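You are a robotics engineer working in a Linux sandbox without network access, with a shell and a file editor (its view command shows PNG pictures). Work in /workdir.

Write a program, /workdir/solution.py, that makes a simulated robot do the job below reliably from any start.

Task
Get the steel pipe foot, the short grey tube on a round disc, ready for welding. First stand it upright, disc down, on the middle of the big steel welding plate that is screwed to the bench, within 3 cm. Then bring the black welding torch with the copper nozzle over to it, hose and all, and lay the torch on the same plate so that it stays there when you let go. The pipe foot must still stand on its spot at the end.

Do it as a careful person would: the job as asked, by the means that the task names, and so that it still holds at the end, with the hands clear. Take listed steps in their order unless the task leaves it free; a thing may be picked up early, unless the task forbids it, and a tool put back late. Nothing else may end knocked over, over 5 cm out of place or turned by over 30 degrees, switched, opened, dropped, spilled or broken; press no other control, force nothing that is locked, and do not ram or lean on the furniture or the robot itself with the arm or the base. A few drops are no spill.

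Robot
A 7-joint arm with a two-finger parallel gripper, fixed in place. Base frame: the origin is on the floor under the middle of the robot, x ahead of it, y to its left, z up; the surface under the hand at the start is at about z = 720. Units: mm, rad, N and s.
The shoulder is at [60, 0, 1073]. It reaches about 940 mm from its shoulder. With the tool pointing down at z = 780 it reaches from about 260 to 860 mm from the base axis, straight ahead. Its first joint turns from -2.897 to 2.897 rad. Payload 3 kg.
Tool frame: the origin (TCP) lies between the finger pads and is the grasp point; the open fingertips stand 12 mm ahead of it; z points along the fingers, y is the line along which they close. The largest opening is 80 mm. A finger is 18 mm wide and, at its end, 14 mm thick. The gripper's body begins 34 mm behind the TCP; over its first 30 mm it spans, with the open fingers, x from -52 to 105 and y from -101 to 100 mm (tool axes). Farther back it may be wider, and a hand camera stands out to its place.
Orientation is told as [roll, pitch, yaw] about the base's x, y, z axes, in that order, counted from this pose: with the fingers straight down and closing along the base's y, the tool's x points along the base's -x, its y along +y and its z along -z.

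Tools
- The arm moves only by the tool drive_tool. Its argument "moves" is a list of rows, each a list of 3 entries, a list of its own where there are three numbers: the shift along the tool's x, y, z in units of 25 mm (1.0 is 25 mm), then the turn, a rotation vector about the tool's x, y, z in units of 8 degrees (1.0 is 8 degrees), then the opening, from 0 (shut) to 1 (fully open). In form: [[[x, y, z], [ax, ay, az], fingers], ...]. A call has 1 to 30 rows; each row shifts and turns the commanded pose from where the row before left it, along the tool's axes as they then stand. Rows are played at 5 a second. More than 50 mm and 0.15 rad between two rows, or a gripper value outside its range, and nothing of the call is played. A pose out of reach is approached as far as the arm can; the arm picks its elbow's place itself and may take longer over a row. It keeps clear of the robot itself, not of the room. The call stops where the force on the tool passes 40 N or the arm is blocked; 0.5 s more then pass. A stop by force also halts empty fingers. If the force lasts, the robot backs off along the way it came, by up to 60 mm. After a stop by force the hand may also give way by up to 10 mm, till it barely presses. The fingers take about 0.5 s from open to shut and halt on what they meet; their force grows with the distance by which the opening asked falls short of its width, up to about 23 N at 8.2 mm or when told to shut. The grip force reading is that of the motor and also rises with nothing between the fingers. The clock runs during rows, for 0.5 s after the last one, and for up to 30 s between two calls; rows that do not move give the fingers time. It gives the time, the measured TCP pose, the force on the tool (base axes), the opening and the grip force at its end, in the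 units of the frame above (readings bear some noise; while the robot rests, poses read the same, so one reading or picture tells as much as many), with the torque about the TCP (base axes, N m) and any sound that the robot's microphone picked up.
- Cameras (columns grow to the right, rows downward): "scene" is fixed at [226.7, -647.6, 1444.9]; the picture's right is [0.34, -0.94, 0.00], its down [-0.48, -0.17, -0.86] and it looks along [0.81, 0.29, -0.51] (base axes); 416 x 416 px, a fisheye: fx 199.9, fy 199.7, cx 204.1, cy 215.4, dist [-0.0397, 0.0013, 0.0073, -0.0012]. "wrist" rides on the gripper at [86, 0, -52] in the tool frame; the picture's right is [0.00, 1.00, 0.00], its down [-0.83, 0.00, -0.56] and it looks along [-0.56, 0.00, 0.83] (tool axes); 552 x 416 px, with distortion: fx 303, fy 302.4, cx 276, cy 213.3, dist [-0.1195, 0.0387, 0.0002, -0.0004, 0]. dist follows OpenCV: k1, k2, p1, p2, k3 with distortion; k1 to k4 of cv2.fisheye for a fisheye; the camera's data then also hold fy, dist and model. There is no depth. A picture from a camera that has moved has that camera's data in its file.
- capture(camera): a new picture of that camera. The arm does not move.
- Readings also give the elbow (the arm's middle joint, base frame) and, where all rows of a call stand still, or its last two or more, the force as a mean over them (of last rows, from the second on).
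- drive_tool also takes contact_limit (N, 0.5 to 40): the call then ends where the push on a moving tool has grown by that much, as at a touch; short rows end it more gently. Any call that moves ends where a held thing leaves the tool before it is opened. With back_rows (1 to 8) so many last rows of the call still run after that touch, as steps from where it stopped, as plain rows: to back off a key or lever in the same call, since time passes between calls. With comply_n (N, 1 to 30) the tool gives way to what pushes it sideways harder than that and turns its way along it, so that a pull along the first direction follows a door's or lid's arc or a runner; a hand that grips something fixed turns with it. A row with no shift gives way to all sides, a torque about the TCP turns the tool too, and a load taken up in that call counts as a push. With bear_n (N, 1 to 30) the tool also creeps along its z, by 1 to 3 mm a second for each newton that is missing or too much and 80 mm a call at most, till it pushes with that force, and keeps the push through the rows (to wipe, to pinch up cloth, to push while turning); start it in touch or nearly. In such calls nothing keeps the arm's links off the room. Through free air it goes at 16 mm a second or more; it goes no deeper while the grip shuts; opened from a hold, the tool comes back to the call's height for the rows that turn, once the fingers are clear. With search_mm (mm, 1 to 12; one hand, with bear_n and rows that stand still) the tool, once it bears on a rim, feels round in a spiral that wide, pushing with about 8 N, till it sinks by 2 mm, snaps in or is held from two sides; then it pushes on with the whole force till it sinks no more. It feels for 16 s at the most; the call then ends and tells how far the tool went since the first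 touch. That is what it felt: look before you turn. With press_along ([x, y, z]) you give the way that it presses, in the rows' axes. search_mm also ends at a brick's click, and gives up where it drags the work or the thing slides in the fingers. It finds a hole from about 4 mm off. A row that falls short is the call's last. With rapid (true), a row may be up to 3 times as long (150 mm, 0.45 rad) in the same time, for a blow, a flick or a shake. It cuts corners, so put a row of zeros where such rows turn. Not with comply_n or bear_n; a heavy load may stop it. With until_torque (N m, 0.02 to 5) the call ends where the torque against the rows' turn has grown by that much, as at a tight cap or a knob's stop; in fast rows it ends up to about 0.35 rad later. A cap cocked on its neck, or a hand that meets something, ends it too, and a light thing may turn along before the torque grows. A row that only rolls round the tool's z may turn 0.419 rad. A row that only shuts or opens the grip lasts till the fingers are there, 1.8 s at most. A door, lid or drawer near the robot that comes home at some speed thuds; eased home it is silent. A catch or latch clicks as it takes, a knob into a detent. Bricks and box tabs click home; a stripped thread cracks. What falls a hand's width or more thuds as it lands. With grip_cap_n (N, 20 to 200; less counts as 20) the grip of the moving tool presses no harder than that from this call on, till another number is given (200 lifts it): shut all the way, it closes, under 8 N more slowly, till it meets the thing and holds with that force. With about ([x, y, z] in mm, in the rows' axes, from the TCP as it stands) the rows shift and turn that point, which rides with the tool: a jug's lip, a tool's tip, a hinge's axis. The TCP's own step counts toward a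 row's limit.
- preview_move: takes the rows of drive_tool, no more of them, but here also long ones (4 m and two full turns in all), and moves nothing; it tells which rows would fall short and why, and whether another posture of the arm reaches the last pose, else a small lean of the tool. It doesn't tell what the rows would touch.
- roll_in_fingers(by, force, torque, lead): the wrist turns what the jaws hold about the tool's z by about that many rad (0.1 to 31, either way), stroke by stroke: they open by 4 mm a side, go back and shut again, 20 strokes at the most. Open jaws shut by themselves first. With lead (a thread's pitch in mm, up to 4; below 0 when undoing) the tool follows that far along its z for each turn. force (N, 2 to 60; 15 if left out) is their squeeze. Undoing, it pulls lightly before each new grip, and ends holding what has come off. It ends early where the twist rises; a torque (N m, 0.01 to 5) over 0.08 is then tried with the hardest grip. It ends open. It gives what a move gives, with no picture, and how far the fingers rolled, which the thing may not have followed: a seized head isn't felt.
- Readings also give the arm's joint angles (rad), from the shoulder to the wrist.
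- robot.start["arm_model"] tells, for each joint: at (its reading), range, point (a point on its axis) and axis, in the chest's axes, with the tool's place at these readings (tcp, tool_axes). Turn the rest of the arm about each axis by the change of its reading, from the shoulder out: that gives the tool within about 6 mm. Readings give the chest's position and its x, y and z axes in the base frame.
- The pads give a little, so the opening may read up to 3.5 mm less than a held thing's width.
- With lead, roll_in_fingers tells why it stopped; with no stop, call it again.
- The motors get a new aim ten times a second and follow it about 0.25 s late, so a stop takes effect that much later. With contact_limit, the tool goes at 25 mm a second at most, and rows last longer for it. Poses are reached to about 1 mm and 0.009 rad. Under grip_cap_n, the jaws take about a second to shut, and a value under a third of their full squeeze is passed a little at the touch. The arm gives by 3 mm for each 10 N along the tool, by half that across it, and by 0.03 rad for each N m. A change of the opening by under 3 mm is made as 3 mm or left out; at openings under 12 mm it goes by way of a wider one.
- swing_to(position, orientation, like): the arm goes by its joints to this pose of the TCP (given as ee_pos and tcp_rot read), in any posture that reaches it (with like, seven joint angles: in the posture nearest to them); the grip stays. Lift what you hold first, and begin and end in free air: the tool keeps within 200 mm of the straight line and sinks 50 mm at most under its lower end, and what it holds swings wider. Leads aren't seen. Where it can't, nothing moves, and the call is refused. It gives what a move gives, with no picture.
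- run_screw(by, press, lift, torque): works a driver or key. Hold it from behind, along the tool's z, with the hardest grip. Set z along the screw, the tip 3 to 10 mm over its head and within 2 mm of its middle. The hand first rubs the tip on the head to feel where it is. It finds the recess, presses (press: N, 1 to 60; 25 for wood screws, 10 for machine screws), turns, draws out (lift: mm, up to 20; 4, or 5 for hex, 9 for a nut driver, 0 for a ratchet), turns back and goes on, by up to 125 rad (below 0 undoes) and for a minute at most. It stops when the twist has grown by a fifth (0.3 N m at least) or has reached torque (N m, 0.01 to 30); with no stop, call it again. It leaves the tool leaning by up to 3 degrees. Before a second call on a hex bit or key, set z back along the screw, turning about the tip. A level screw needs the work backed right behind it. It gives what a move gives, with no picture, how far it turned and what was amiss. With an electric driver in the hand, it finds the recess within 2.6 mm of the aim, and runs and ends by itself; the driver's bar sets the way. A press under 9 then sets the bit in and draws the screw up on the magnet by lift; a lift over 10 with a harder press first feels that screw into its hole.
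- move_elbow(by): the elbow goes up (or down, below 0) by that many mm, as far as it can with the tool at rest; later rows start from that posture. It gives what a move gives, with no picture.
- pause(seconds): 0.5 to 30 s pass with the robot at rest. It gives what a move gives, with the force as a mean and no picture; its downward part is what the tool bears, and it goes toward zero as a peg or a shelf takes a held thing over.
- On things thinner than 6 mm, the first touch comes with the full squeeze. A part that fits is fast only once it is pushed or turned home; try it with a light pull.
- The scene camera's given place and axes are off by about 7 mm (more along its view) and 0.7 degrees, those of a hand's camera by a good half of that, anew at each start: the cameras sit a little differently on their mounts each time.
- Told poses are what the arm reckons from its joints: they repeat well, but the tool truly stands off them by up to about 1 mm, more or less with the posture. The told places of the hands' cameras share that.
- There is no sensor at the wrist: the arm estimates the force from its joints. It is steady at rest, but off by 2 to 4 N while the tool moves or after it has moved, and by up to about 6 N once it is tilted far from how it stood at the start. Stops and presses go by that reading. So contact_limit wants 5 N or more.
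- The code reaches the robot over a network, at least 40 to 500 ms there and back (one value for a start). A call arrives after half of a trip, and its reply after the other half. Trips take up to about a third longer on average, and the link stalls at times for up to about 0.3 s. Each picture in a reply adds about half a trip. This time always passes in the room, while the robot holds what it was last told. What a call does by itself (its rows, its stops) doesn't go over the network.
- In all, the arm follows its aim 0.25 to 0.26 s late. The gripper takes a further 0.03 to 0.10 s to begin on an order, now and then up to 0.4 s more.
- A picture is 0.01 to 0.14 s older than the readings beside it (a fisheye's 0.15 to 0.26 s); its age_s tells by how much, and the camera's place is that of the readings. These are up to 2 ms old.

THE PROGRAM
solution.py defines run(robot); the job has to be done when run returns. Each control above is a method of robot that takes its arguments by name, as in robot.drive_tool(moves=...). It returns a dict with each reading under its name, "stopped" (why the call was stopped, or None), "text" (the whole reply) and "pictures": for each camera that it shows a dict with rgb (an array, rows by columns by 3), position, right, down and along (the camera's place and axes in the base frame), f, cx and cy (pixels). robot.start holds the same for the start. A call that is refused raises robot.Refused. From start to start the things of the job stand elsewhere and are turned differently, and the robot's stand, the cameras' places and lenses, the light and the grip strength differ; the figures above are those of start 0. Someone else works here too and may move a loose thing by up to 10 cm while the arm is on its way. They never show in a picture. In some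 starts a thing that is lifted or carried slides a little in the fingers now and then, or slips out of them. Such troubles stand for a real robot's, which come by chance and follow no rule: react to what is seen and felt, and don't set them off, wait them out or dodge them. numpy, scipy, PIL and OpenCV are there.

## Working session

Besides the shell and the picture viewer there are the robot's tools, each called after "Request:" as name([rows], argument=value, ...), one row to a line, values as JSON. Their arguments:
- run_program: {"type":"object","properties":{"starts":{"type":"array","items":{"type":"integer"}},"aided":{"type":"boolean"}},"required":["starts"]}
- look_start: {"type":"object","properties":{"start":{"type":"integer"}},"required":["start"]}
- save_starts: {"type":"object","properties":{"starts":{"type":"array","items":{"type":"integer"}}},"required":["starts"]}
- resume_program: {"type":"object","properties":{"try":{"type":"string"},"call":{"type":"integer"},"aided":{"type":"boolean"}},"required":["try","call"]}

Start 0 reads:
clock: 0.0
ee_pos: [546.3, 55.9, 1025.9]
tcp_rot: [0.0, 0.0, 0.002]
ft_force: [0.0, 0.0, 0.0]
torque: [0.0, 0.0, 0.0]
finger_gap: 80.0
grip_force: 0.0
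joint angles: [0.105, -0.119, 0.01, 2.332, 0.002, 0.93, 0.113]
elbow: [103.7, 5.0, 1396.8]
chest position: [-0.2, -0.1, 1072.9]
chest axes: [[1.0, 0.0004, 0.0], [-0.0004, 1.0, 0.0], [0.0, 0.0, 1.0]]
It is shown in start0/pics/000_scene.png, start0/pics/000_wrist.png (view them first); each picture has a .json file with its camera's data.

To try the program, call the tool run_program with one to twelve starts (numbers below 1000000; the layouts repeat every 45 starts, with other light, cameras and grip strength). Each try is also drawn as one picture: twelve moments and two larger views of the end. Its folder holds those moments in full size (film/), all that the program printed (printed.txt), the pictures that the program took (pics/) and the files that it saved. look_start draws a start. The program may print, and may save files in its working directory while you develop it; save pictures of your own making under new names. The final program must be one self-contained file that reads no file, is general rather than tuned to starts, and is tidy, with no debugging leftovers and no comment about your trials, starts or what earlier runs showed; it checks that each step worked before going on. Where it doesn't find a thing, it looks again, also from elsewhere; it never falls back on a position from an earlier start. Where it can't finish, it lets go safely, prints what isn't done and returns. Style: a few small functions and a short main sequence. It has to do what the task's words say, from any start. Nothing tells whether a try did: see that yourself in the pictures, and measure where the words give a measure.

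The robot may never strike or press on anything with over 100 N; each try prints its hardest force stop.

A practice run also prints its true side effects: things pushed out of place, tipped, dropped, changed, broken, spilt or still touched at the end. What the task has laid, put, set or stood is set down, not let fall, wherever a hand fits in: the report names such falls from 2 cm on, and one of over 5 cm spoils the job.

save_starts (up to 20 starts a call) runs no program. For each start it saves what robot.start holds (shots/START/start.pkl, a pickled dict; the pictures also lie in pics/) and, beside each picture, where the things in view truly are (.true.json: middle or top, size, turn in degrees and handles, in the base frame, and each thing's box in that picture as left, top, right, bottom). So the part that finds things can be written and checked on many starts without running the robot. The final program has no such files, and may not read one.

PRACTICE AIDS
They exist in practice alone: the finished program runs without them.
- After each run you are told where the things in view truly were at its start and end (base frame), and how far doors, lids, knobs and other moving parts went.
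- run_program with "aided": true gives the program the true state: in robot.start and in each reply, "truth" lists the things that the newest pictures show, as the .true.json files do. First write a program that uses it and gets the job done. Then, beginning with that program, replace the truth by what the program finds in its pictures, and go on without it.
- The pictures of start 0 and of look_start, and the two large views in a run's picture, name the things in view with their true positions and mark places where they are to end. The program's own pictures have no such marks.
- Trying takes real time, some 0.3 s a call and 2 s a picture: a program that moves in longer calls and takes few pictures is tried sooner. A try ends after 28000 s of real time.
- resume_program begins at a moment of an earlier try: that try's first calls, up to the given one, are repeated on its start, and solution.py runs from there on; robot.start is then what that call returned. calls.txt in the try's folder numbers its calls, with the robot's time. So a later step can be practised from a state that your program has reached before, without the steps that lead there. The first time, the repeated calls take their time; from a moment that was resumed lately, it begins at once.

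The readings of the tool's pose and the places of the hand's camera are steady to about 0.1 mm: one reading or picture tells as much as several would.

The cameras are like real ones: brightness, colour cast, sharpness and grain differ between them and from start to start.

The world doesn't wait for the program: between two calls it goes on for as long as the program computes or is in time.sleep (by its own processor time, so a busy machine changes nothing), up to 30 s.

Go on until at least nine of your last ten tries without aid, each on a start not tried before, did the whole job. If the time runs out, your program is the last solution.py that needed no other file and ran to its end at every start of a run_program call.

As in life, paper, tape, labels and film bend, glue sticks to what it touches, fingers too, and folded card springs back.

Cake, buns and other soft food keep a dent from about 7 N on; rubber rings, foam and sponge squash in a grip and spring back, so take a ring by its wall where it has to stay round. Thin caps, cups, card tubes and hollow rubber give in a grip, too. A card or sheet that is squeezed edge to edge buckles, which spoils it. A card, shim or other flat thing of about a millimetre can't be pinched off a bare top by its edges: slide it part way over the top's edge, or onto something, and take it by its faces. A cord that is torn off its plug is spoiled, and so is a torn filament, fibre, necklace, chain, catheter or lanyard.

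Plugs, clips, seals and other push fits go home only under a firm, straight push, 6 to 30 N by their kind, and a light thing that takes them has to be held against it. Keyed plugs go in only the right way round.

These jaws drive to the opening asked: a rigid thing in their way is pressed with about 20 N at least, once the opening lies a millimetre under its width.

```bash
cd /workdir; ls -laR . | head -50; cat start0/pics/*.json; nproc; python3 -V; pip list 2>/dev/null | head -50
```

```text
.:
total 16
drwxr-xr-x  4 agent agent 4096 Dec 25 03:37 .
drwxr-xr-x 22 root  root  4096 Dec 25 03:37 ..
drwxr-xr-x  2 agent agent 4096 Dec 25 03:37 pics
drwxr-xr-x  3 agent agent 4096 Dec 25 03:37 start0

./pics:
total 8
drwxr-xr-x 2 agent agent 4096 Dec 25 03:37 .
drwxr-xr-x 4 agent agent 4096 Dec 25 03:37 ..

./start0:
total 12
drwxr-xr-x 3 agent agent 4096 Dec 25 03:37 .
drwxr-xr-x 4 agent agent 4096 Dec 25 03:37 ..
drwxr-xr-x 2 agent agent 4096 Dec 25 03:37 pics

./start0/pics:
total 504
drwxr-xr-x 2 agent agent   4096 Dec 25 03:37 .
drwxr-xr-x 3 agent agent   4096 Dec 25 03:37 ..
-rw-r--r-- 1 agent agent    273 Jan  1  1970 000_scene.json
-rw-r--r-- 1 agent agent 222599 Jan  1  1970 000_scene.png
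-rw-r--r-- 1 agent agent    270 Jan  1  1970 000_wrist.json
-rw-r--r-- 1 agent agent 270493 Jan  1  1970 000_wrist.png
{"position": [226.7, -647.6, 1444.9], "right": [0.3365, -0.9417, 0.0], "down": [-0.4823, -0.1724, -0.8589], "along": [0.8088, 0.289, -0.5122], "f": 199.9, "cx": 204.1, "cy": 215.4, "fy": 199.7, "dist": [-0.0397, 0.0013, 0.0073, -0.0012], "model": "fisheye", "age_s": 0.217}{"position": [460.5, 55.7, 1078.3], "right": [-0.0014, 1.0, 0.0003], "down": [0.8267, 0.001, 0.5626], "along": [0.5626, 0.0009, -0.8267], "f": 303.0, "cx": 276.0, "cy": 213.3, "fy": 302.4, "dist": [-0.1195, 0.0387, 0.0002, -0.0004, 0], "model": "radial", "age_s": 0.094}2
Python 3.13.15
```

View /workdir/start0/pics/000_scene.png

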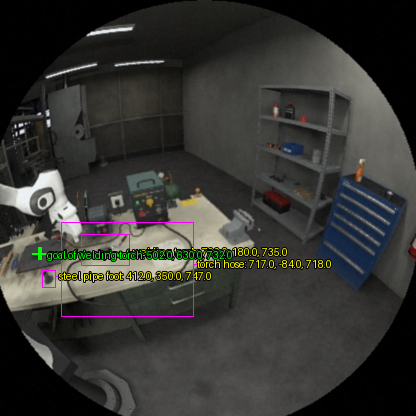

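View /workdir/start0/pics/000_wrist.png

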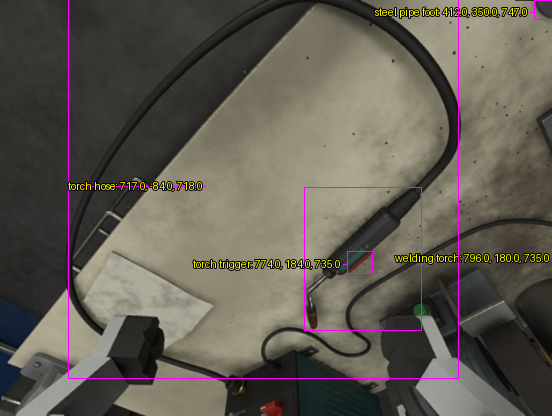

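Request:
save_starts(starts=[0,1,2,3,4,5,6,7,8,9,10,11,12,13,14,15,16,17,18,19])

```text
shots/0: start.pkl, pics/000_scene.true.json, pics/000_wrist.true.json
shots/1: start.pkl, pics/000_scene.true.json, pics/000_wrist.true.json
shots/2: start.pkl, pics/000_scene.true.json, pics/000_wrist.true.json
shots/3: start.pkl, pics/000_scene.true.json, pics/000_wrist.true.json
shots/4: start.pkl, pics/000_scene.true.json, pics/000_wrist.true.json
shots/5: start.pkl, pics/000_scene.true.json, pics/000_wrist.true.json
shots/6: start.pkl, pics/000_scene.true.json, pics/000_wrist.true.json
shots/7: start.pkl, pics/000_scene.true.json, pics/000_wrist.true.json
shots/8: start.pkl, pics/000_scene.true.json, pics/000_wrist.true.json
shots/9: start.pkl, pics/000_scene.true.json, pics/000_wrist.true.json
shots/10: start.pkl, pics/000_scene.true.json, pics/000_wrist.true.json
shots/11: start.pkl, pics/000_scene.true.json, pics/000_wrist.true.json
shots/12: start.pkl, pics/000_scene.true.json, pics/000_wrist.true.json
shots/13: start.pkl, pics/000_scene.true.json, pics/000_wrist.true.json
shots/14: start.pkl, pics/000_scene.true.json, pics/000_wrist.true.json
shots/15: start.pkl, pics/000_scene.true.json, pics/000_wrist.true.json
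shots/16: start.pkl, pics/000_scene.true.json, pics/000_wrist.true.json
shots/17: start.pkl, pics/000_scene.true.json, pics/000_wrist.true.json
shots/18: start.pkl, pics/000_scene.true.json, pics/000_wrist.true.json
shots/19: start.pkl, pics/000_scene.true.json, pics/000_wrist.true.json
```

Request:
look_start(start=1)

```text
clock: 0.0
ee_pos: [476.9, -87.9, 962.3]
tcp_rot: [0.0, 0.0, -0.002]
ft_force: [0.0, 0.0, 0.0]
torque: [0.0, 0.0, 0.0]
finger_gap: 80.0
grip_force: 0.0
joint angles: [0.129, -0.208, -0.344, 2.602, -0.103, 0.738, -0.129]
elbow: [74.0, -26.0, 1398.0]
chest position: [0.1, 0.1, 1073.0]
chest axes: [[1.0, -0.0002, 0.0], [0.0002, 1.0, 0.0], [0.0, 0.0, 1.0]]
pictures: runs/002_start1/pics/000_scene.png, runs/002_start1/pics/000_wrist.png
```

```bash
cd /workdir; ls shots/0 shots/0/pics; cat shots/0/pics/*.true.json; echo; python3 -c "
import pickle,pprint
d=pickle.load(open('shots/0/start.pkl','rb'))
for k,v in d.items():
    if k=='pictures':
        for c,p in v.items(): print(c,{a:(b.shape if hasattr(b,'shape') else b) for a,b in p.items()})
    else: print(k,repr(v))
"; python3 -c "
import numpy,scipy,cv2,PIL;print(numpy.__version__,scipy.__version__,cv2.__version__)
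try:
    import torch; print(torch.__version__)
except Exception as e: print(e)
try:
    import matplotlib; print('mpl')
except Exception as e: print(e)
try:
    import sklearn; print('skl')
except Exception as e: print(e)
"; free -g; which gcc g++ cc
```

```text
shots/0:
pics
start.pkl

shots/0/pics:
000_scene.json
000_scene.png
000_scene.true.json
000_wrist.json
000_wrist.png
000_wrist.true.json
{"time_s": 0.0, "things": [{"name": "steel pipe foot", "centre": [412.0, 350.0, 747.0], "size": [68.0, 68.0, 55.0], "yaw": -67.0, "tilt": 0, "foot_top_z": [720.0, 775.0], "box": [42, 270, 55, 287]}, {"name": "welding plate", "top": [502.0, 630.0, 732.0], "size": [320.0, 240.0], "yaw": -45.0}, {"name": "welding torch", "centre": [796.0, 180.0, 735.0], "size": [310.0, 93.0, 30.0], "yaw": 145.0, "tilt": 0, "foot_top_z": [720.0, 750.0], "handles": [[739.0, 183.0, 735.0]], "box": [81, 234, 129, 265]}, {"name": "torch hose", "centre": [717.0, -84.0, 718.0], "corners": [[1112.0, -47.0, 760.0], [581.0, 266.0, 748.0], [433.0, 78.0, 717.0], [940.0, -310.0, 734.0]], "top_z": 764.0, "box": [61, 222, 193, 316]}, {"name": "torch trigger", "centre": [774.0, 184.0, 735.0], "handles": [[776.0, 188.0, 735.0]], "moves": "slides", "axis": [-0.57, -0.82, 0.0], "now": -0.0, "shut_open": [0.0, 5.0]}]}{"time_s": 0.0, "things": [{"name": "steel pipe foot", "centre": [412.0, 350.0, 747.0], "size": [68.0, 68.0, 55.0], "yaw": -67.0, "tilt": 0, "foot_top_z": [720.0, 775.0], "box": [534, 0, 558, 19]}, {"name": "welding plate", "top": [502.0, 630.0, 732.0], "size": [320.0, 240.0], "yaw": -45.0}, {"name": "welding torch", "centre": [796.0, 180.0, 735.0], "size": [310.0, 93.0, 30.0], "yaw": 145.0, "tilt": 0, "foot_top_z": [720.0, 750.0], "handles": [[739.0, 183.0, 735.0]], "box": [304, 187, 421, 330]}, {"name":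 "torch hose", "centre": [717.0, -84.0, 718.0], "corners": [[1112.0, -47.0, 760.0], [581.0, 266.0, 748.0], [433.0, 78.0, 717.0], [940.0, -310.0, 734.0]], "top_z": 764.0, "box": [68, -2, 458, 378]}, {"name": "torch trigger", "centre": [774.0, 184.0, 735.0], "handles": [[776.0, 188.0, 735.0]], "moves": "slides", "axis": [-0.57, -0.82, 0.0], "now": -0.0, "shut_open": [0.0, 5.0], "box": [347, 251, 372, 273]}]}
stopped None
text 'clock: 0.0\nee_pos: [546.3, 55.9, 1025.9]\ntcp_rot: [0.0, 0.0, 0.002]\nft_force: [0.0, 0.0, 0.0]\ntorque: [0.0, 0.0, 0.0]\nfinger_gap: 80.0\ngrip_force: 0.0\njoint angles: [0.105, -0.119, 0.01, 2.332, 0.002, 0.93, 0.113]\nelbow: [103.7, 5.0, 1396.8]\nchest position: [-0.2, -0.1, 1072.9]\nchest axes: [[1.0, 0.0004, 0.0], [-0.0004, 1.0, 0.0], [0.0, 0.0, 1.0]]'
clock 0.0
ee_pos [546.3, 55.9, 1025.9]
tcp_rot [0.0, 0.0, 0.002]
ft_force [0.0, 0.0, 0.0]
torque [0.0, 0.0, 0.0]
finger_gap 80.0
grip_force 0.0
joint angles [0.105, -0.119, 0.01, 2.332, 0.002, 0.93, 0.113]
elbow [103.7, 5.0, 1396.8]
chest position [-0.2, -0.1, 1072.9]
chest axes [[1.0, 0.0004, 0.0], [-0.0004, 1.0, 0.0], [0.0, 0.0, 1.0]]
scene {'position': (3,), 'right': (3,), 'down': (3,), 'along': (3,), 'f': 199.9, 'cx': 204.1, 'cy': 215.4, 'fy': 199.7, 'dist': (4,), 'model': 'fisheye', 'age_s': 0.217, 'rgb': (416, 416, 3)}
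wrist {'position': (3,), 'right': (3,), 'down': (3,), 'along': (3,), 'f': 303.0, 'cx': 276.0, 'cy': 213.3, 'fy': 302.4, 'dist': (5,), 'model': 'radial', 'age_s': 0.094, 'rgb': (416, 552, 3)}
arm_model {'at': [0.10437, -0.11921, 0.0096, 2.33141, 0.00105, 0.92939, 0.11257], 'range': [[-2.86234, 2.86234], [-1.72788, 1.72788], [-2.86234, 2.86234], [0.10472, 3.03687], [-2.86234, 2.86234], [-0.57596, 3.12414], [-3.64774, 2.07694]], 'point': [[60.0, 0.0, 0.0], [60.0, 0.0, 0.0], [22.6, -3.9, 313.8], [104.0, 5.4, 323.6], [458.7, 45.9, 159.9], [458.7, 45.9, 159.9], [546.2, 55.8, 52.9]], 'axis': [[0.0, 0.0, 1.0], [-0.1043, 0.9946, 0.0], [-0.1183, -0.0124, 0.9929], [-0.1138, 0.9935, -0.0012], [0.7961, 0.0905, -0.5983], [-0.1131, 0.9936, -0.0002], [0.0, -0.0002, -1.0]], 'slides': [False, False, False, False, False, False, False], 'tcp': [546.2, 55.8, -47.1], 'tool_axes': [[-1.0, -0.0007, 0.0], [-0.0007, 1.0, -0.0002], [0.0, -0.0002, -1.0]]}
2.3.5 1.16.1 4.12.0
No module named 'torch'
No module named 'matplotlib'
No module named 'sklearn'
               total        used        free      shared  buff/cache   available
Mem:               3           0           3           0           0           3
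Swap:              0           0           0which: no gcc in (/usr/local/sbin:/usr/local/bin:/usr/sbin:/usr/bin:/sbin:/bin)
which: no g++ in (/usr/local/sbin:/usr/local/bin:/usr/sbin:/usr/bin:/sbin:/bin)
which: no cc in (/usr/local/sbin:/usr/local/bin:/usr/sbin:/usr/bin:/sbin:/bin)
```

View /workdir/runs/002_start1/pics/000_scene.png

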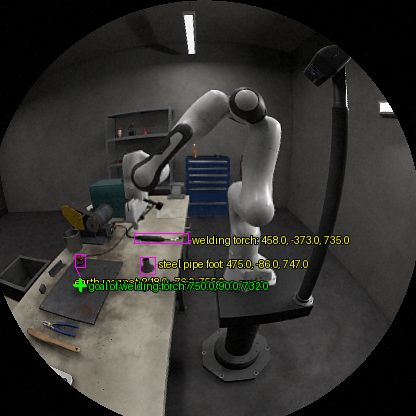

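View /workdir/runs/002_start1/pics/000_wrist.png

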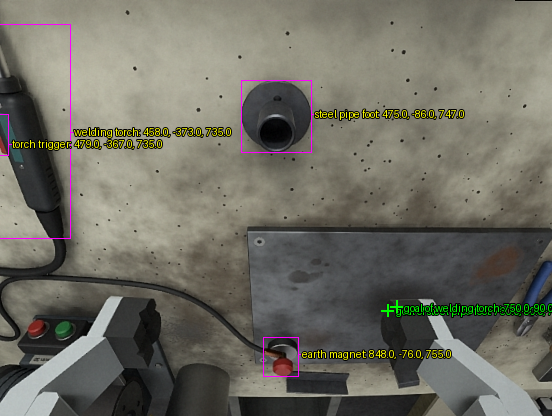

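Request:
save_starts(starts=[20,21,22,23,24,25,26,27,28,29,30,31,32,33,34,35,36,37,38,39])

```text
shots/20: start.pkl, pics/000_scene.true.json, pics/000_wrist.true.json
shots/21: start.pkl, pics/000_scene.true.json, pics/000_wrist.true.json
shots/22: start.pkl, pics/000_scene.true.json, pics/000_wrist.true.json
shots/23: start.pkl, pics/000_scene.true.json, pics/000_wrist.true.json
shots/24: start.pkl, pics/000_scene.true.json, pics/000_wrist.true.json
shots/25: start.pkl, pics/000_scene.true.json, pics/000_wrist.true.json
shots/26: start.pkl, pics/000_scene.true.json, pics/000_wrist.true.json
shots/27: start.pkl, pics/000_scene.true.json, pics/000_wrist.true.json
shots/28: start.pkl, pics/000_scene.true.json, pics/000_wrist.true.json
shots/29: start.pkl, pics/000_scene.true.json, pics/000_wrist.true.json
shots/30: start.pkl, pics/000_scene.true.json, pics/000_wrist.true.json
shots/31: start.pkl, pics/000_scene.true.json, pics/000_wrist.true.json
shots/32: start.pkl, pics/000_scene.true.json, pics/000_wrist.true.json
shots/33: start.pkl, pics/000_scene.true.json, pics/000_wrist.true.json
shots/34: start.pkl, pics/000_scene.true.json, pics/000_wrist.true.json
shots/35: start.pkl, pics/000_scene.true.json, pics/000_wrist.true.json
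shots/36: start.pkl, pics/000_scene.true.json, pics/000_wrist.true.json
shots/37: start.pkl, pics/000_scene.true.json, pics/000_wrist.true.json
shots/38: start.pkl, pics/000_scene.true.json, pics/000_wrist.true.json
shots/39: start.pkl, pics/000_scene.true.json, pics/000_wrist.true.json
```

Request:
save_starts(starts=[40,41,42,43,44,45,46,47,48,49,90,91])

```text
shots/40: start.pkl, pics/000_scene.true.json, pics/000_wrist.true.json
shots/41: start.pkl, pics/000_scene.true.json, pics/000_wrist.true.json
shots/42: start.pkl, pics/000_scene.true.json, pics/000_wrist.true.json
shots/43: start.pkl, pics/000_scene.true.json, pics/000_wrist.true.json
shots/44: start.pkl, pics/000_scene.true.json, pics/000_wrist.true.json
shots/45: start.pkl, pics/000_scene.true.json, pics/000_wrist.true.json
shots/46: start.pkl, pics/000_scene.true.json, pics/000_wrist.true.json
shots/47: start.pkl, pics/000_scene.true.json, pics/000_wrist.true.json
shots/48: start.pkl, pics/000_scene.true.json, pics/000_wrist.true.json
shots/49: start.pkl, pics/000_scene.true.json, pics/000_wrist.true.json
shots/90: start.pkl, pics/000_scene.true.json, pics/000_wrist.true.json
shots/91: start.pkl, pics/000_scene.true.json, pics/000_wrist.true.json
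```

```bash
cd /workdir; mkdir -p dev; cat > dev/summ.py <<'E'
import pickle,json,os,numpy as np
for s in sorted(map(int,os.listdir('shots'))):
    d=pickle.load(open(f'shots/{s}/start.pkl','rb'))
    T={}
    for c in('scene','wrist'):
        for t in json.load(open(f'shots/{s}/pics/000_{c}.true.json'))['things']: T[t['name']]=t
    f=T.get('steel pipe foot',{});p=T.get('welding plate',{});t=T.get('welding torch',{})
    print(s,'ee',np.round(d['ee_pos']).astype(int),'cam',np.round(d['scene']['position']).astype(int),'| foot',f.get('centre'),f.get('size'),f.get('tilt'),'| plate',p.get('top'),p.get('size'),p.get('yaw'),'| torch',t.get('centre'),t.get('size'),t.get('yaw'),t.get('tilt'),[k for k in T if k not in('steel pipe foot','welding plate','welding torch','torch hose','torch trigger')])
E
python3 dev/summ.py | sed 's/\.0//g'
cat > dev/mont.py <<'E'
import sys,cv2,numpy as np
def mont(files,out,cols=3,scale=1,labels=None):
    ims=[]
    for i,f in enumerate(files):
        im=cv2.imread(f) if isinstance(f,str) else f.copy()
        if scale!=1: im=cv2.resize(im,None,fx=scale,fy=scale,interpolation=cv2.INTER_AREA if scale<1 else cv2.INTER_CUBIC)
        cv2.putText(im,str(labels[i] if labels else i),(5,18),0,.6,(0,255,255),2); ims.append(im)
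    h=max(i.shape[0] for i in ims);w=max(i.shape[1] for i in ims)
    rows=-(-len(ims)//cols);M=np.zeros((rows*h,cols*w,3),np.uint8)
    for i,im in enumerate(ims): M[i//cols*h:i//cols*h+im.shape[0],i%cols*w:i%cols*w+im.shape[1]]=im
    cv2.imwrite(out,M)
E
cd dev; python3 -c "
from mont import *
for k in range(2):
    S=list(range(k*12,k*12+12))
    mont([f'../shots/{s}/pics/000_wrist.png' for s in S],f'w{k}.png',3,1,S)
    mont([f'../shots/{s}/pics/000_scene.png' for s in S],f's{k}.png',4,1,S)
"
```

```text
Traceback (most recent call last):
  File "/workdir/dev/summ.py", line 8, in <module>
    print(s,'ee',np.round(d['ee_pos']).astype(int),'cam',np.round(d['scene']['position']).astype(int),'| foot',f.get('centre'),f.get('size'),f.get('tilt'),'| plate',p.get('top'),p.get('size'),p.get('yaw'),'| torch',t.get('centre'),t.get('size'),t.get('yaw'),t.get('tilt'),[k for k in T if k not in('steel pipe foot','welding plate','welding torch','torch hose','torch trigger')])
                                                                  ~^^^^^^^^^
KeyError: 'scene'
```

View /workdir/dev/w0.png

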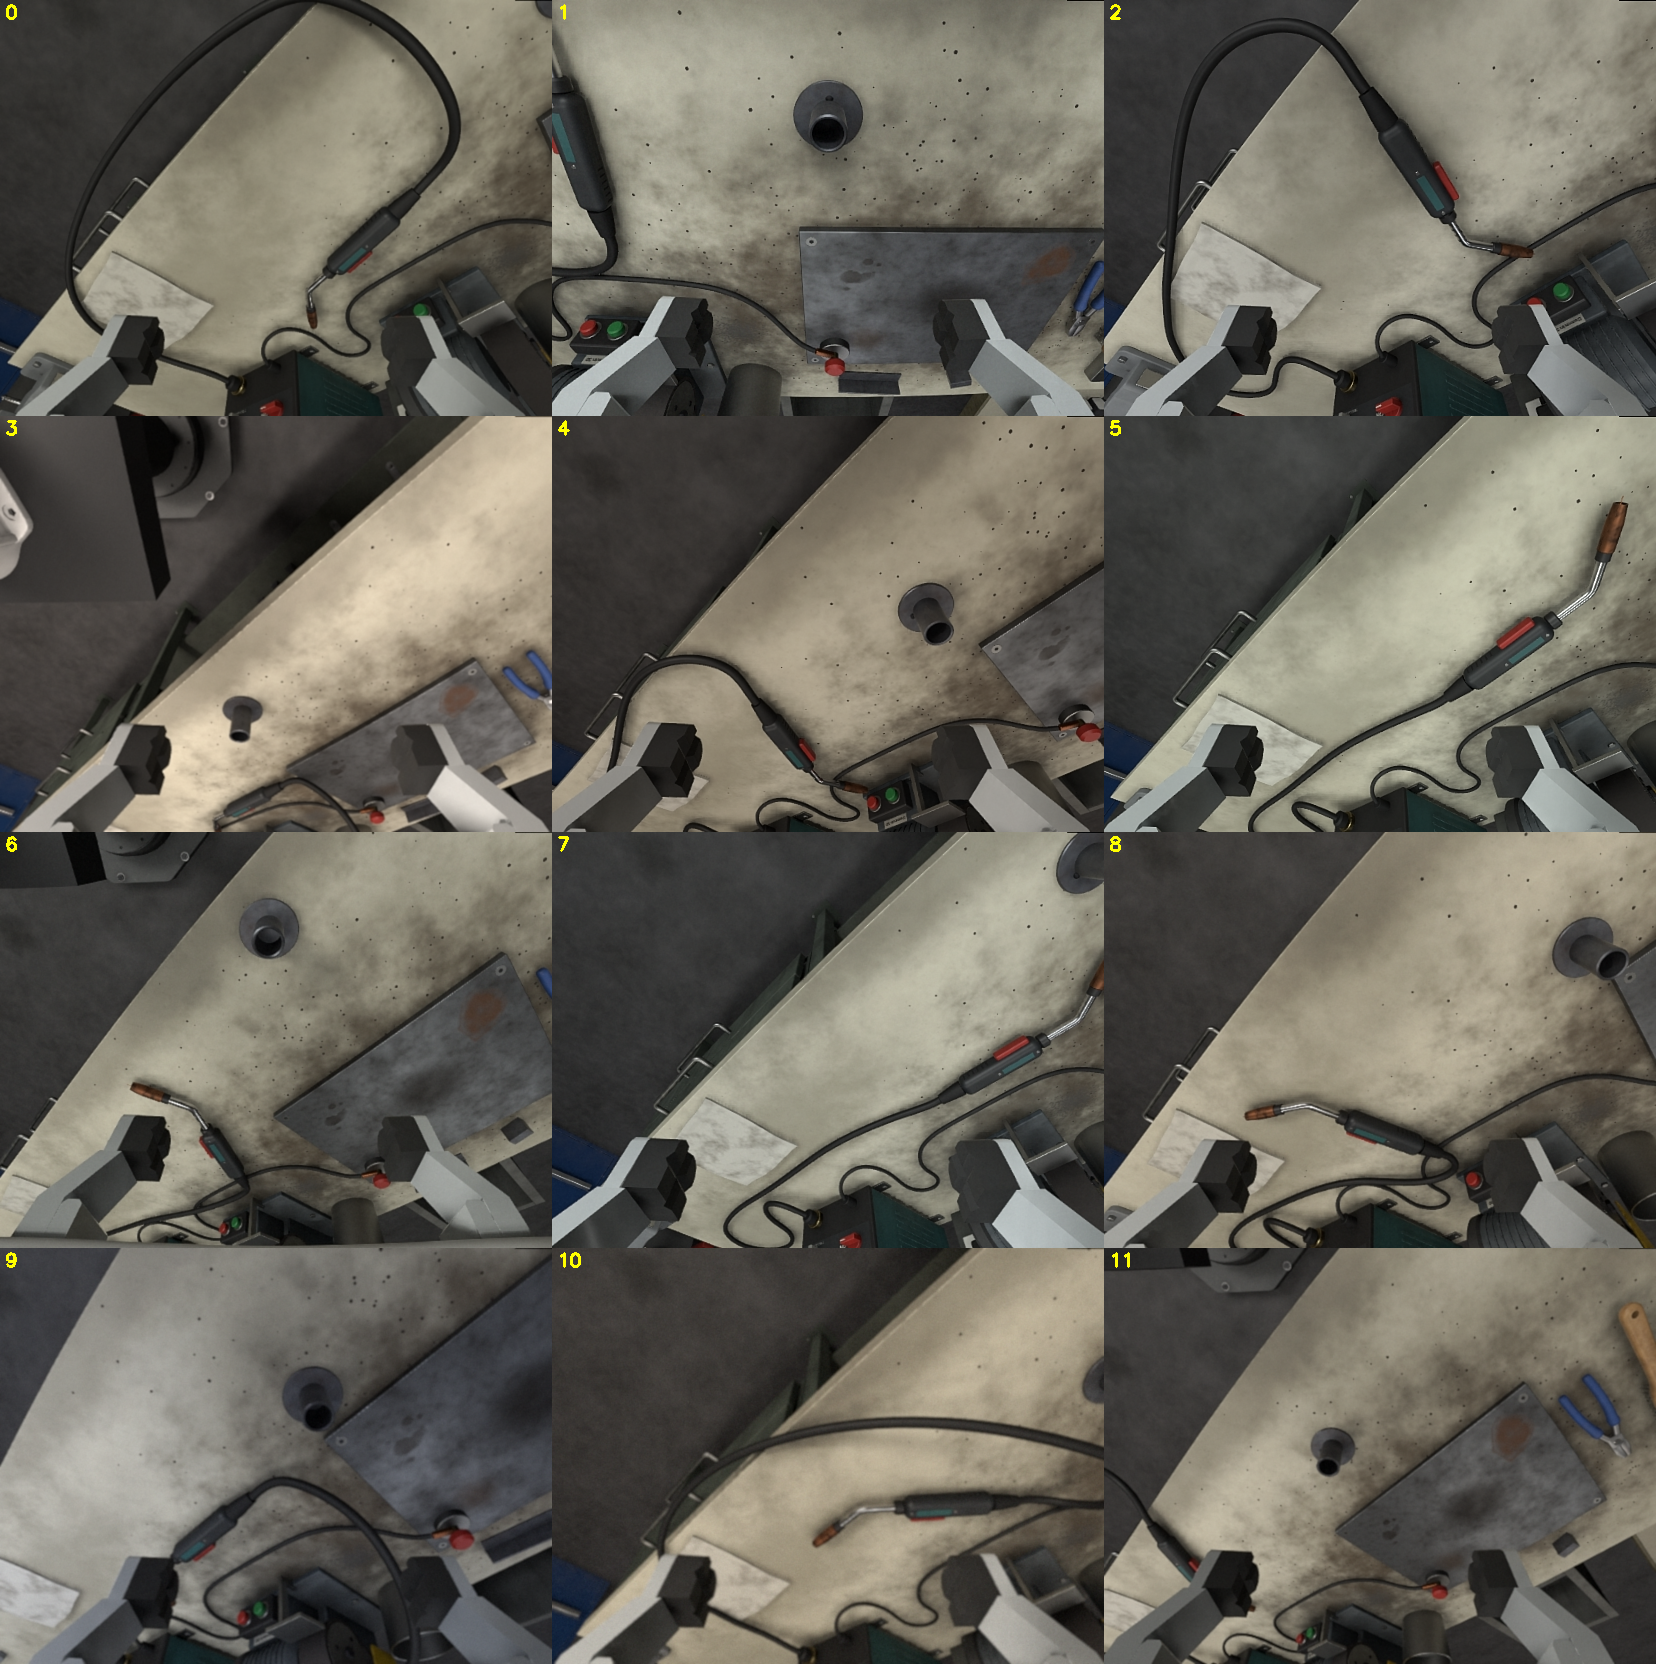

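View /workdir/dev/s0.png

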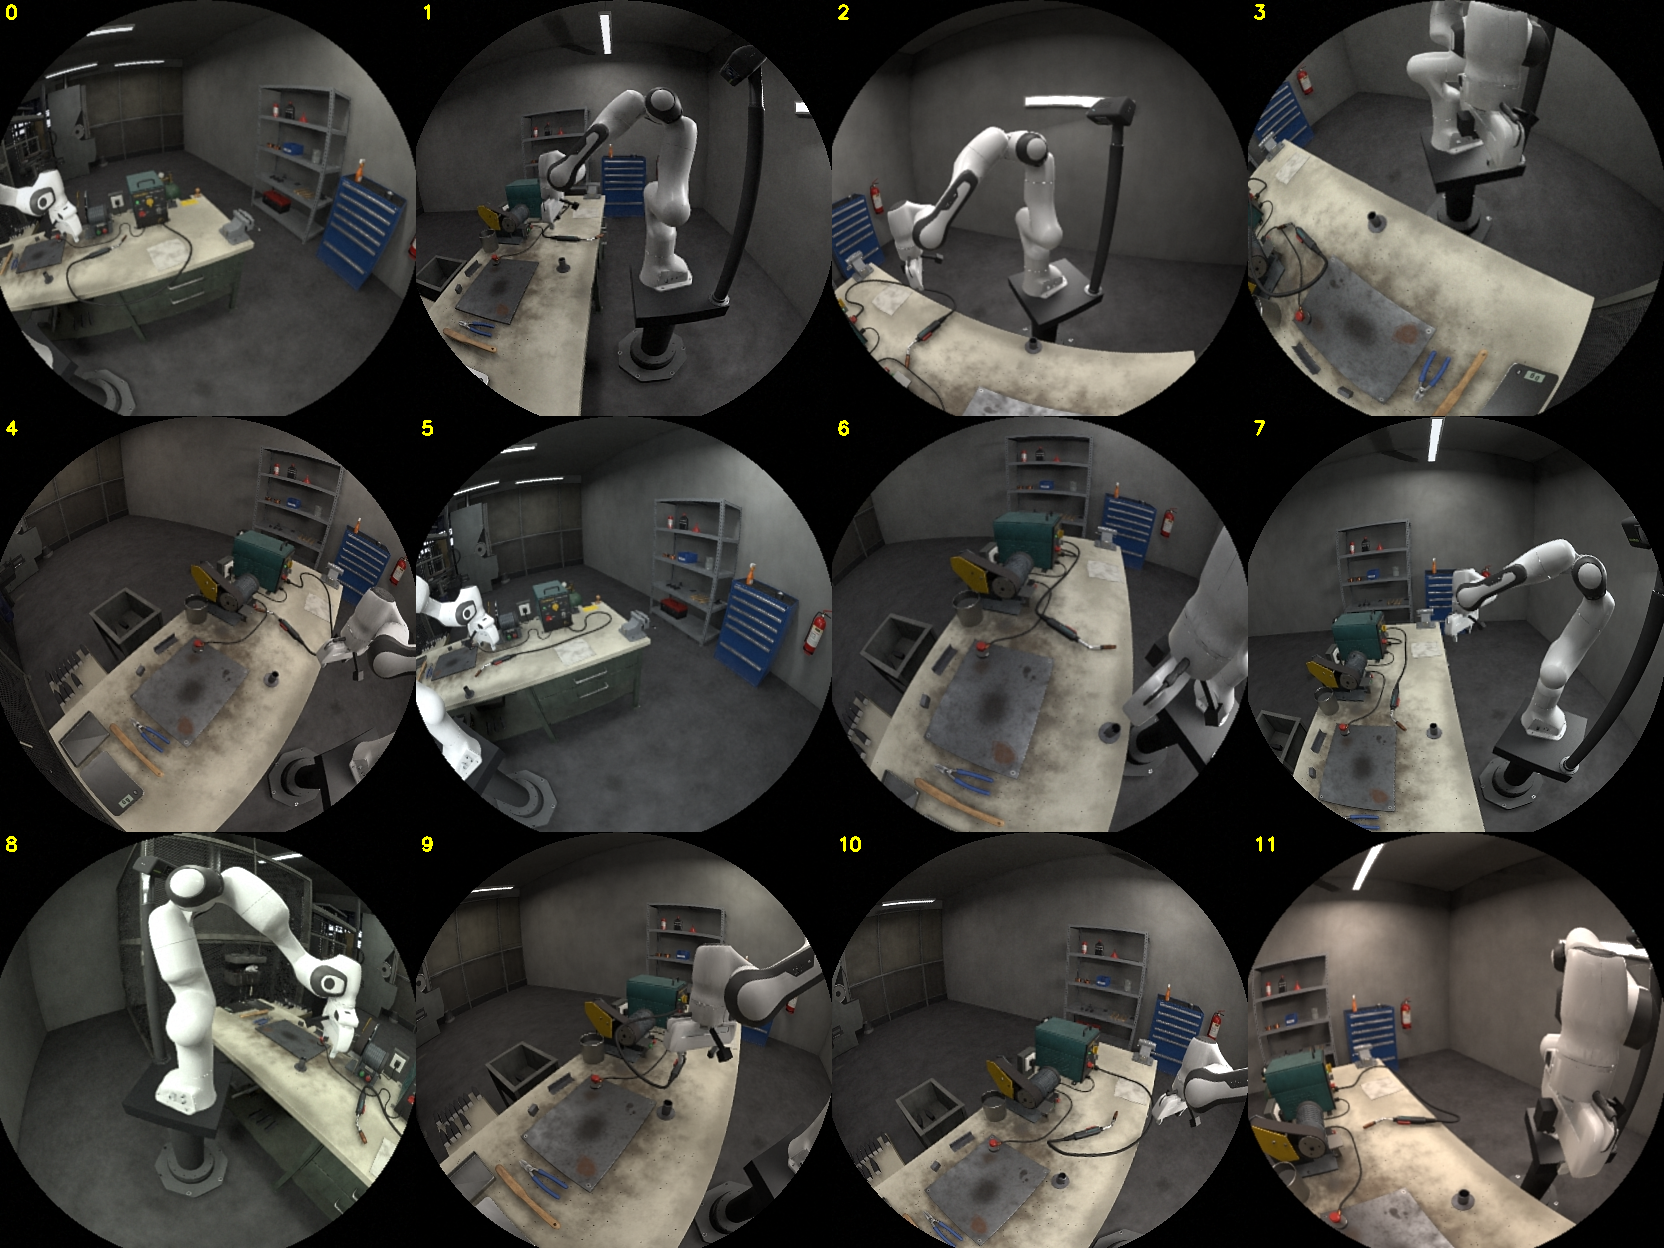

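```bash
cd /workdir; cat > dev/summ.py <<'E'
import pickle,json,os,numpy as np
for s in sorted(map(int,os.listdir('shots'))):
    d=pickle.load(open(f'shots/{s}/start.pkl','rb'))
    T={}
    for c in('scene','wrist'):
        for t in json.load(open(f'shots/{s}/pics/000_{c}.true.json'))['things']: T[t['name']]=t
    f=T.get('steel pipe foot',{});p=T.get('welding plate',{});t=T.get('welding torch',{})
    out=[s,'ee',np.round(d['ee_pos']).astype(int).tolist(),'plate',p.get('top'),p.get('yaw')]
    if p:
        a=np.radians(p['yaw']);R=np.array([[np.cos(a),np.sin(a)],[-np.sin(a),np.cos(a)]]);o=np.array(p['top'][:2])
        L=lambda q:np.round(R@(np.array(q[:2])-o)).astype(int).tolist()
        out+=['rob',L([0,0])]
        if f: out+=['foot',L(f['centre']),f['tilt']]
        if t: out+=['torch',L(t['handles'][0]),t['handles'][0][2]-p['top'][2],(t['yaw']-p['yaw']+180)%360-180,t['tilt']]
        if 'earth magnet' in T: out+=['mag',L(T['earth magnet']['centre'])]
    else: out+=[f.get('centre'),t.get('handles')]
    print(*out)
E
python3 dev/summ.py | sed 's/\.0//g;s/, /,/g'; cat shots/*/pics/*.true.json | grep -o '"name": "[^"]*"' | sort | uniq -c;  cat shots/*/pics/*.true.json | grep -o '"size": [^]]*' | sort | uniq -c; grep -o '{"name": "earth[^}]*}' shots/1/pics/000_wrist.true.json
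```

```text
0 ee [546,56,1026] plate [502,630,732] -45 rob [91,-800] foot [134,-262] 0 torch [484,-148] 3 -170 0
1 ee [477,-88,962] plate [750,90,732] -90 rob [90,-750] foot [176,-275] 0 torch [439,-240] 3 83 0 mag [166,98]
2 ee [554,37,992] plate None None [229,293,747] [[619,80,735]]
3 ee [78,367,1011] plate [502,629,732] -45 rob [90,-800] foot [143,-313] 0 torch [360,-107] 3 -179 0
4 ee [436,212,987] plate [537,665,732] -45 rob [91,-850] foot [231,-238] 0 torch [537,-187] 3 -113 0
5 ee [479,78,991] plate [467,665,732] -45 rob [140,-800] foot [183,-381] 0 torch [418,-170] 3 4 0
6 ee [221,420,1012] plate [466,665,732] -45 rob [141,-800] foot [1,-355] 0 torch [343,-135] 3 63 0
7 ee [482,3,1051] plate [502,629,732] -45 rob [90,-800] foot [170,-303] 0 torch [385,-120] 3 -3 0
8 ee [484,73,993] plate [466,594,732] -45 rob [91,-750] foot [220,-190] 0 torch [576,-144] 4 106 1
9 ee [424,365,988] plate [467,665,732] -45 rob [140,-800] foot [184,-188] 0 torch [438,-141] 3 -179 0 mag [166,98]
10 ee [485,9,1005] plate [502,629,732] -45 rob [90,-800] foot [191,-195] 0 torch [446,-179] 3 138 0
11 ee [265,424,1059] plate [537,594,732] -45 rob [40,-800] foot [76,-256] 0 torch [502,-311] 3 -123 0
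12 ee [397,263,970] plate [502,559,732] -45 rob [40,-750] foot [47,-373] 0 torch [330,-192] 3 63 0 mag [166,98]
13 ee [468,127,999] plate [502,700,732] -45 rob [140,-850] foot [139,-380] 0 torch [491,-115] 3 -169 0
14 ee [176,390,954] plate [502,630,732] -45 rob [91,-800] foot [-29,-213] 0 torch [419,-253] 3 83 0
15 ee [450,-61,987] plate [850,40,732] -90 rob [40,-850] foot [160,-289] 0 torch [398,-298] 3 -152 0
16 ee [127,436,1053] plate [537,665,732] -45 rob [91,-850] foot [189,-251] 0 torch [497,-252] 3 96 0
17 ee [413,378,952] plate [467,594,732] -45 rob [90,-750] foot [66,-347] 0 torch [323,-134] 5 157 2 mag [166,98]
18 ee [111,455,985] plate [502,700,732] -45 rob [140,-850] foot [21,-267] 0 torch [434,-320] 3 -1 0
19 ee [118,531,1035] plate [537,665,732] -45 rob [91,-850] foot [250,-199] 0 torch [523,-223] 3 56 0
20 ee [112,404,1007] plate [466,665,732] -45 rob [141,-800] foot [26,-281] 0 torch [363,-297] 3 -120 0
21 ee [398,278,1037] plate [467,594,732] -45 rob [90,-750] foot [133,-358] 0 torch [495,-21] 9 15 3
22 ee [52,451,952] plate [502,629,732] -45 rob [90,-800] foot [162,-381] 0 torch [325,-167] 3 22 0
23 ee [335,445,970] plate [537,594,732] -45 rob [40,-800] foot [204,-275] 0 torch [460,-192] 3 -43 0
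24 ee [214,414,1006] plate [537,594,732] -45 rob [40,-800] foot [161,-271] 0 torch [483,-265] 3 -114 0
25 ee [217,368,998] plate [466,665,732] -45 rob [141,-800] foot [1,-231] 0 torch [602,-222] 3 24 0
26 ee [487,106,997] plate [502,630,732] -45 rob [91,-800] foot [282,-238] 0 torch [583,-271] 3 5 0
27 ee [425,316,995] plate [502,629,732] -45 rob [90,-800] foot [228,-358] 0 torch [593,-180] 3 79 0 mag [166,98]
28 ee [419,367,984] plate [466,665,732] -45 rob [141,-800] foot [39,-329] 0 torch [418,-145] 3 154 0 mag [166,98]
29 ee [380,145,1014] plate [502,629,732] -45 rob [90,-800] foot [230,-383] 0 torch [556,-197] 10 127 32
30 ee [148,415,1002] plate [537,594,732] -45 rob [40,-800] foot [126,-341] 0 torch [424,-219] 3 -54 0
31 ee [422,94,999] plate None None [326,441,747] [[706,95,735]]
32 ee [444,-104,1000] plate [750,90,732] -90 rob [90,-750] foot [224,-330] 0 torch [622,-181] 3 -82 0
33 ee [367,317,1007] plate [502,629,732] -45 rob [90,-800] foot [117,-300] 0 torch [619,-245] 3 8 0
34 ee [14,464,1035] plate [467,665,732] -45 rob [140,-800] foot [214,-190] 0 torch [419,-216] 3 110 0
35 ee [215,331,1010] plate [466,594,732] -45 rob [91,-750] foot [134,-270] 0 torch [583,-281] 3 -95 0
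36 ee [-6,477,1008] plate [502,630,732] -45 rob [91,-800] foot [31,-345] 0 torch [298,-173] 3 -170 0
37 ee [473,106,1053] plate [431,629,732] -45 rob [140,-750] foot [-12,-293] 0 torch [439,-330] 3 -54 0
38 ee [400,241,1052] plate [502,700,732] -45 rob [140,-850] foot [235,-264] 0 torch [416,-86] 4 164 5
39 ee [506,18,994] plate [502,700,732] -45 rob [140,-850] foot [127,-271] 0 torch [493,-124] 3 -39 0
40 ee [149,418,987] plate [502,559,732] -45 rob [40,-750] foot [293,-354] 0 torch [516,-276] 3 -146 0
41 ee [158,511,1000] plate [537,665,732] -45 rob [91,-850] foot [128,-302] 0 torch [428,-105] 4 43 1
42 ee [394,398,1010] plate [650,340,732] -90 rob [340,-650] foot [78,-195] 0 torch [638,-47] 3 65 0
43 ee [189,475,980] plate [573,629,732] -45 rob [40,-850] foot [76,-269] 0 torch [479,-265] 3 27 0
44 ee [147,464,978] plate [573,630,732] -45 rob [40,-851] foot [122,-378] 0 torch [395,-290] 3 -128 0
45 ee [193,350,1036] plate [502,630,732] -45 rob [91,-800] foot [134,-262] 0 torch [484,-148] 3 -170 0
46 ee [393,-30,1049] plate [750,90,732] -90 rob [90,-750] foot [176,-275] 0 torch [439,-240] 3 83 0
47 ee [139,540,1047] plate [431,629,732] -45 rob [140,-750] foot [95,-380] 0 torch [521,-255] 3 -102 0
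48 ee [390,289,1032] plate [502,629,732] -45 rob [90,-800] foot [143,-313] 0 torch [360,-107] 3 -179 0
49 ee [452,178,953] plate [537,665,732] -45 rob [91,-850] foot [230,-237] 0 torch [537,-187] 3 -113 0
90 ee [482,-46,972] plate [502,630,732] -45 rob [91,-800] foot [134,-262] 0 torch [484,-148] 3 -170 0
91 ee [455,-182,1045] plate [750,90,732] -90 rob [90,-750] foot [176,-275] 0 torch [439,-240] 3 83 0
      2 "name": "bench grinder start button"
      2 "name": "bench grinder stop button"
      6 "name": "drive wheel"
      2 "name": "earth lead"
     12 "name": "earth magnet"
      8 "name": "pliers"
    104 "name": "steel pipe foot"
     10 "name": "torch hose"
     38 "name": "torch trigger"
    100 "name": "welding plate"
    104 "name": "welding torch"
      8 "size": [173.0, 40.0, 16.0
    104 "size": [310.0, 93.0, 30.0
    100 "size": [320.0, 240.0
     12 "size": [59.0, 50.0, 46.0
    104 "size": [68.0, 68.0, 55.0
{"name": "earth magnet", "centre": [848.0, -76.0, 755.0], "size": [59.0, 50.0, 46.0], "yaw": -115.0, "tilt": 0, "foot_top_z": [732.0, 778.0], "box": [263, 337, 298, 376]}
```

```bash
cd /workdir/dev; cat > common.py <<'E'
import pickle,json,os,numpy as np,cv2
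from mont import mont
def load(s):
    d=pickle.load(open(f'/workdir/shots/{s}/start.pkl','rb'));T={}
    for c in('scene','wrist'):
        for t in json.load(open(f'/workdir/shots/{s}/pics/000_{c}.true.json'))['things']: T[t['name']]=t
    return d,T
def project(p,P):
    R=np.array([p['right'],p['down'],p['along']]);q=(P-np.array(p['position']))@R.T
    z=np.maximum(q[...,2],1e-6);x=q[...,0]/z;y=q[...,1]/z;k=p['dist']
    if p['model']=='fisheye':
        r=np.hypot(q[...,0],q[...,1])+1e-9;t=np.arctan2(r,q[...,2]);td=t*(1+k[0]*t**2+k[1]*t**4+k[2]*t**6+k[3]*t**8)
        x=q[...,0]/r*td;y=q[...,1]/r*td;ok=t<1.15
    else:
        r2=x*x+y*y;g=1+k[0]*r2+k[1]*r2**2+k[4]*r2**3;ok=(q[...,2]>0)&(r2<2)
        x,y=x*g+2*k[2]*x*y+k[3]*(r2+2*x*x),y*g+k[2]*(r2+2*y*y)+2*k[3]*x*y
    uv=np.stack([p['f']*x+p['cx'],p['fy']*y+p['cy']],-1);uv[~ok]=-99
    return uv
def ortho(p,plate,z,xr=(-400,1100),yr=(-500,300),res=2):
    a=np.radians(plate['yaw']);X,Y=np.meshgrid(np.arange(xr[0],xr[1],res),np.arange(yr[1],yr[0],-res))
    P=np.stack([plate['top'][0]+X*np.cos(a)-Y*np.sin(a),plate['top'][1]+X*np.sin(a)+Y*np.cos(a),0*X+z],-1)
    uv=project(p,P).astype(np.float32)
    return cv2.remap(np.ascontiguousarray(p['rgb'][...,::-1]),uv[...,0],uv[...,1],cv2.INTER_LINEAR)
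E
python3 -c "
from common import *
ims=[];L=[]
for s in range(45):
    d,T=load(s)
    if 'welding plate' not in T: d,T=load(s+45) if s==2 else (d,{'welding plate':{'top':[502,630,732],'yaw':-45}})
    w=ortho(d['pictures']['wrist'],T['welding plate'],730,res=2.7);c=ortho(d['pictures']['scene'],T['welding plate'],730,res=2.7)
    ims.append(c);L.append(s)
for k in range(3): mont(ims[k*15:k*15+15],f'o{k}.png',3,1,L[k*15:])
d,T=load(11);im=ortho(d['pictures']['wrist'],T['welding plate'],732,(-400,600),(-400,300),1)
for x in range(0,1000,100): cv2.line(im,(x,0),(x,700),(0,255,0),1)
for y in range(0,700,100): cv2.line(im,(0,y),(1000,y),(0,255,0),1)
cv2.imwrite('t.png',im)
"
```

```text
(no output)
```

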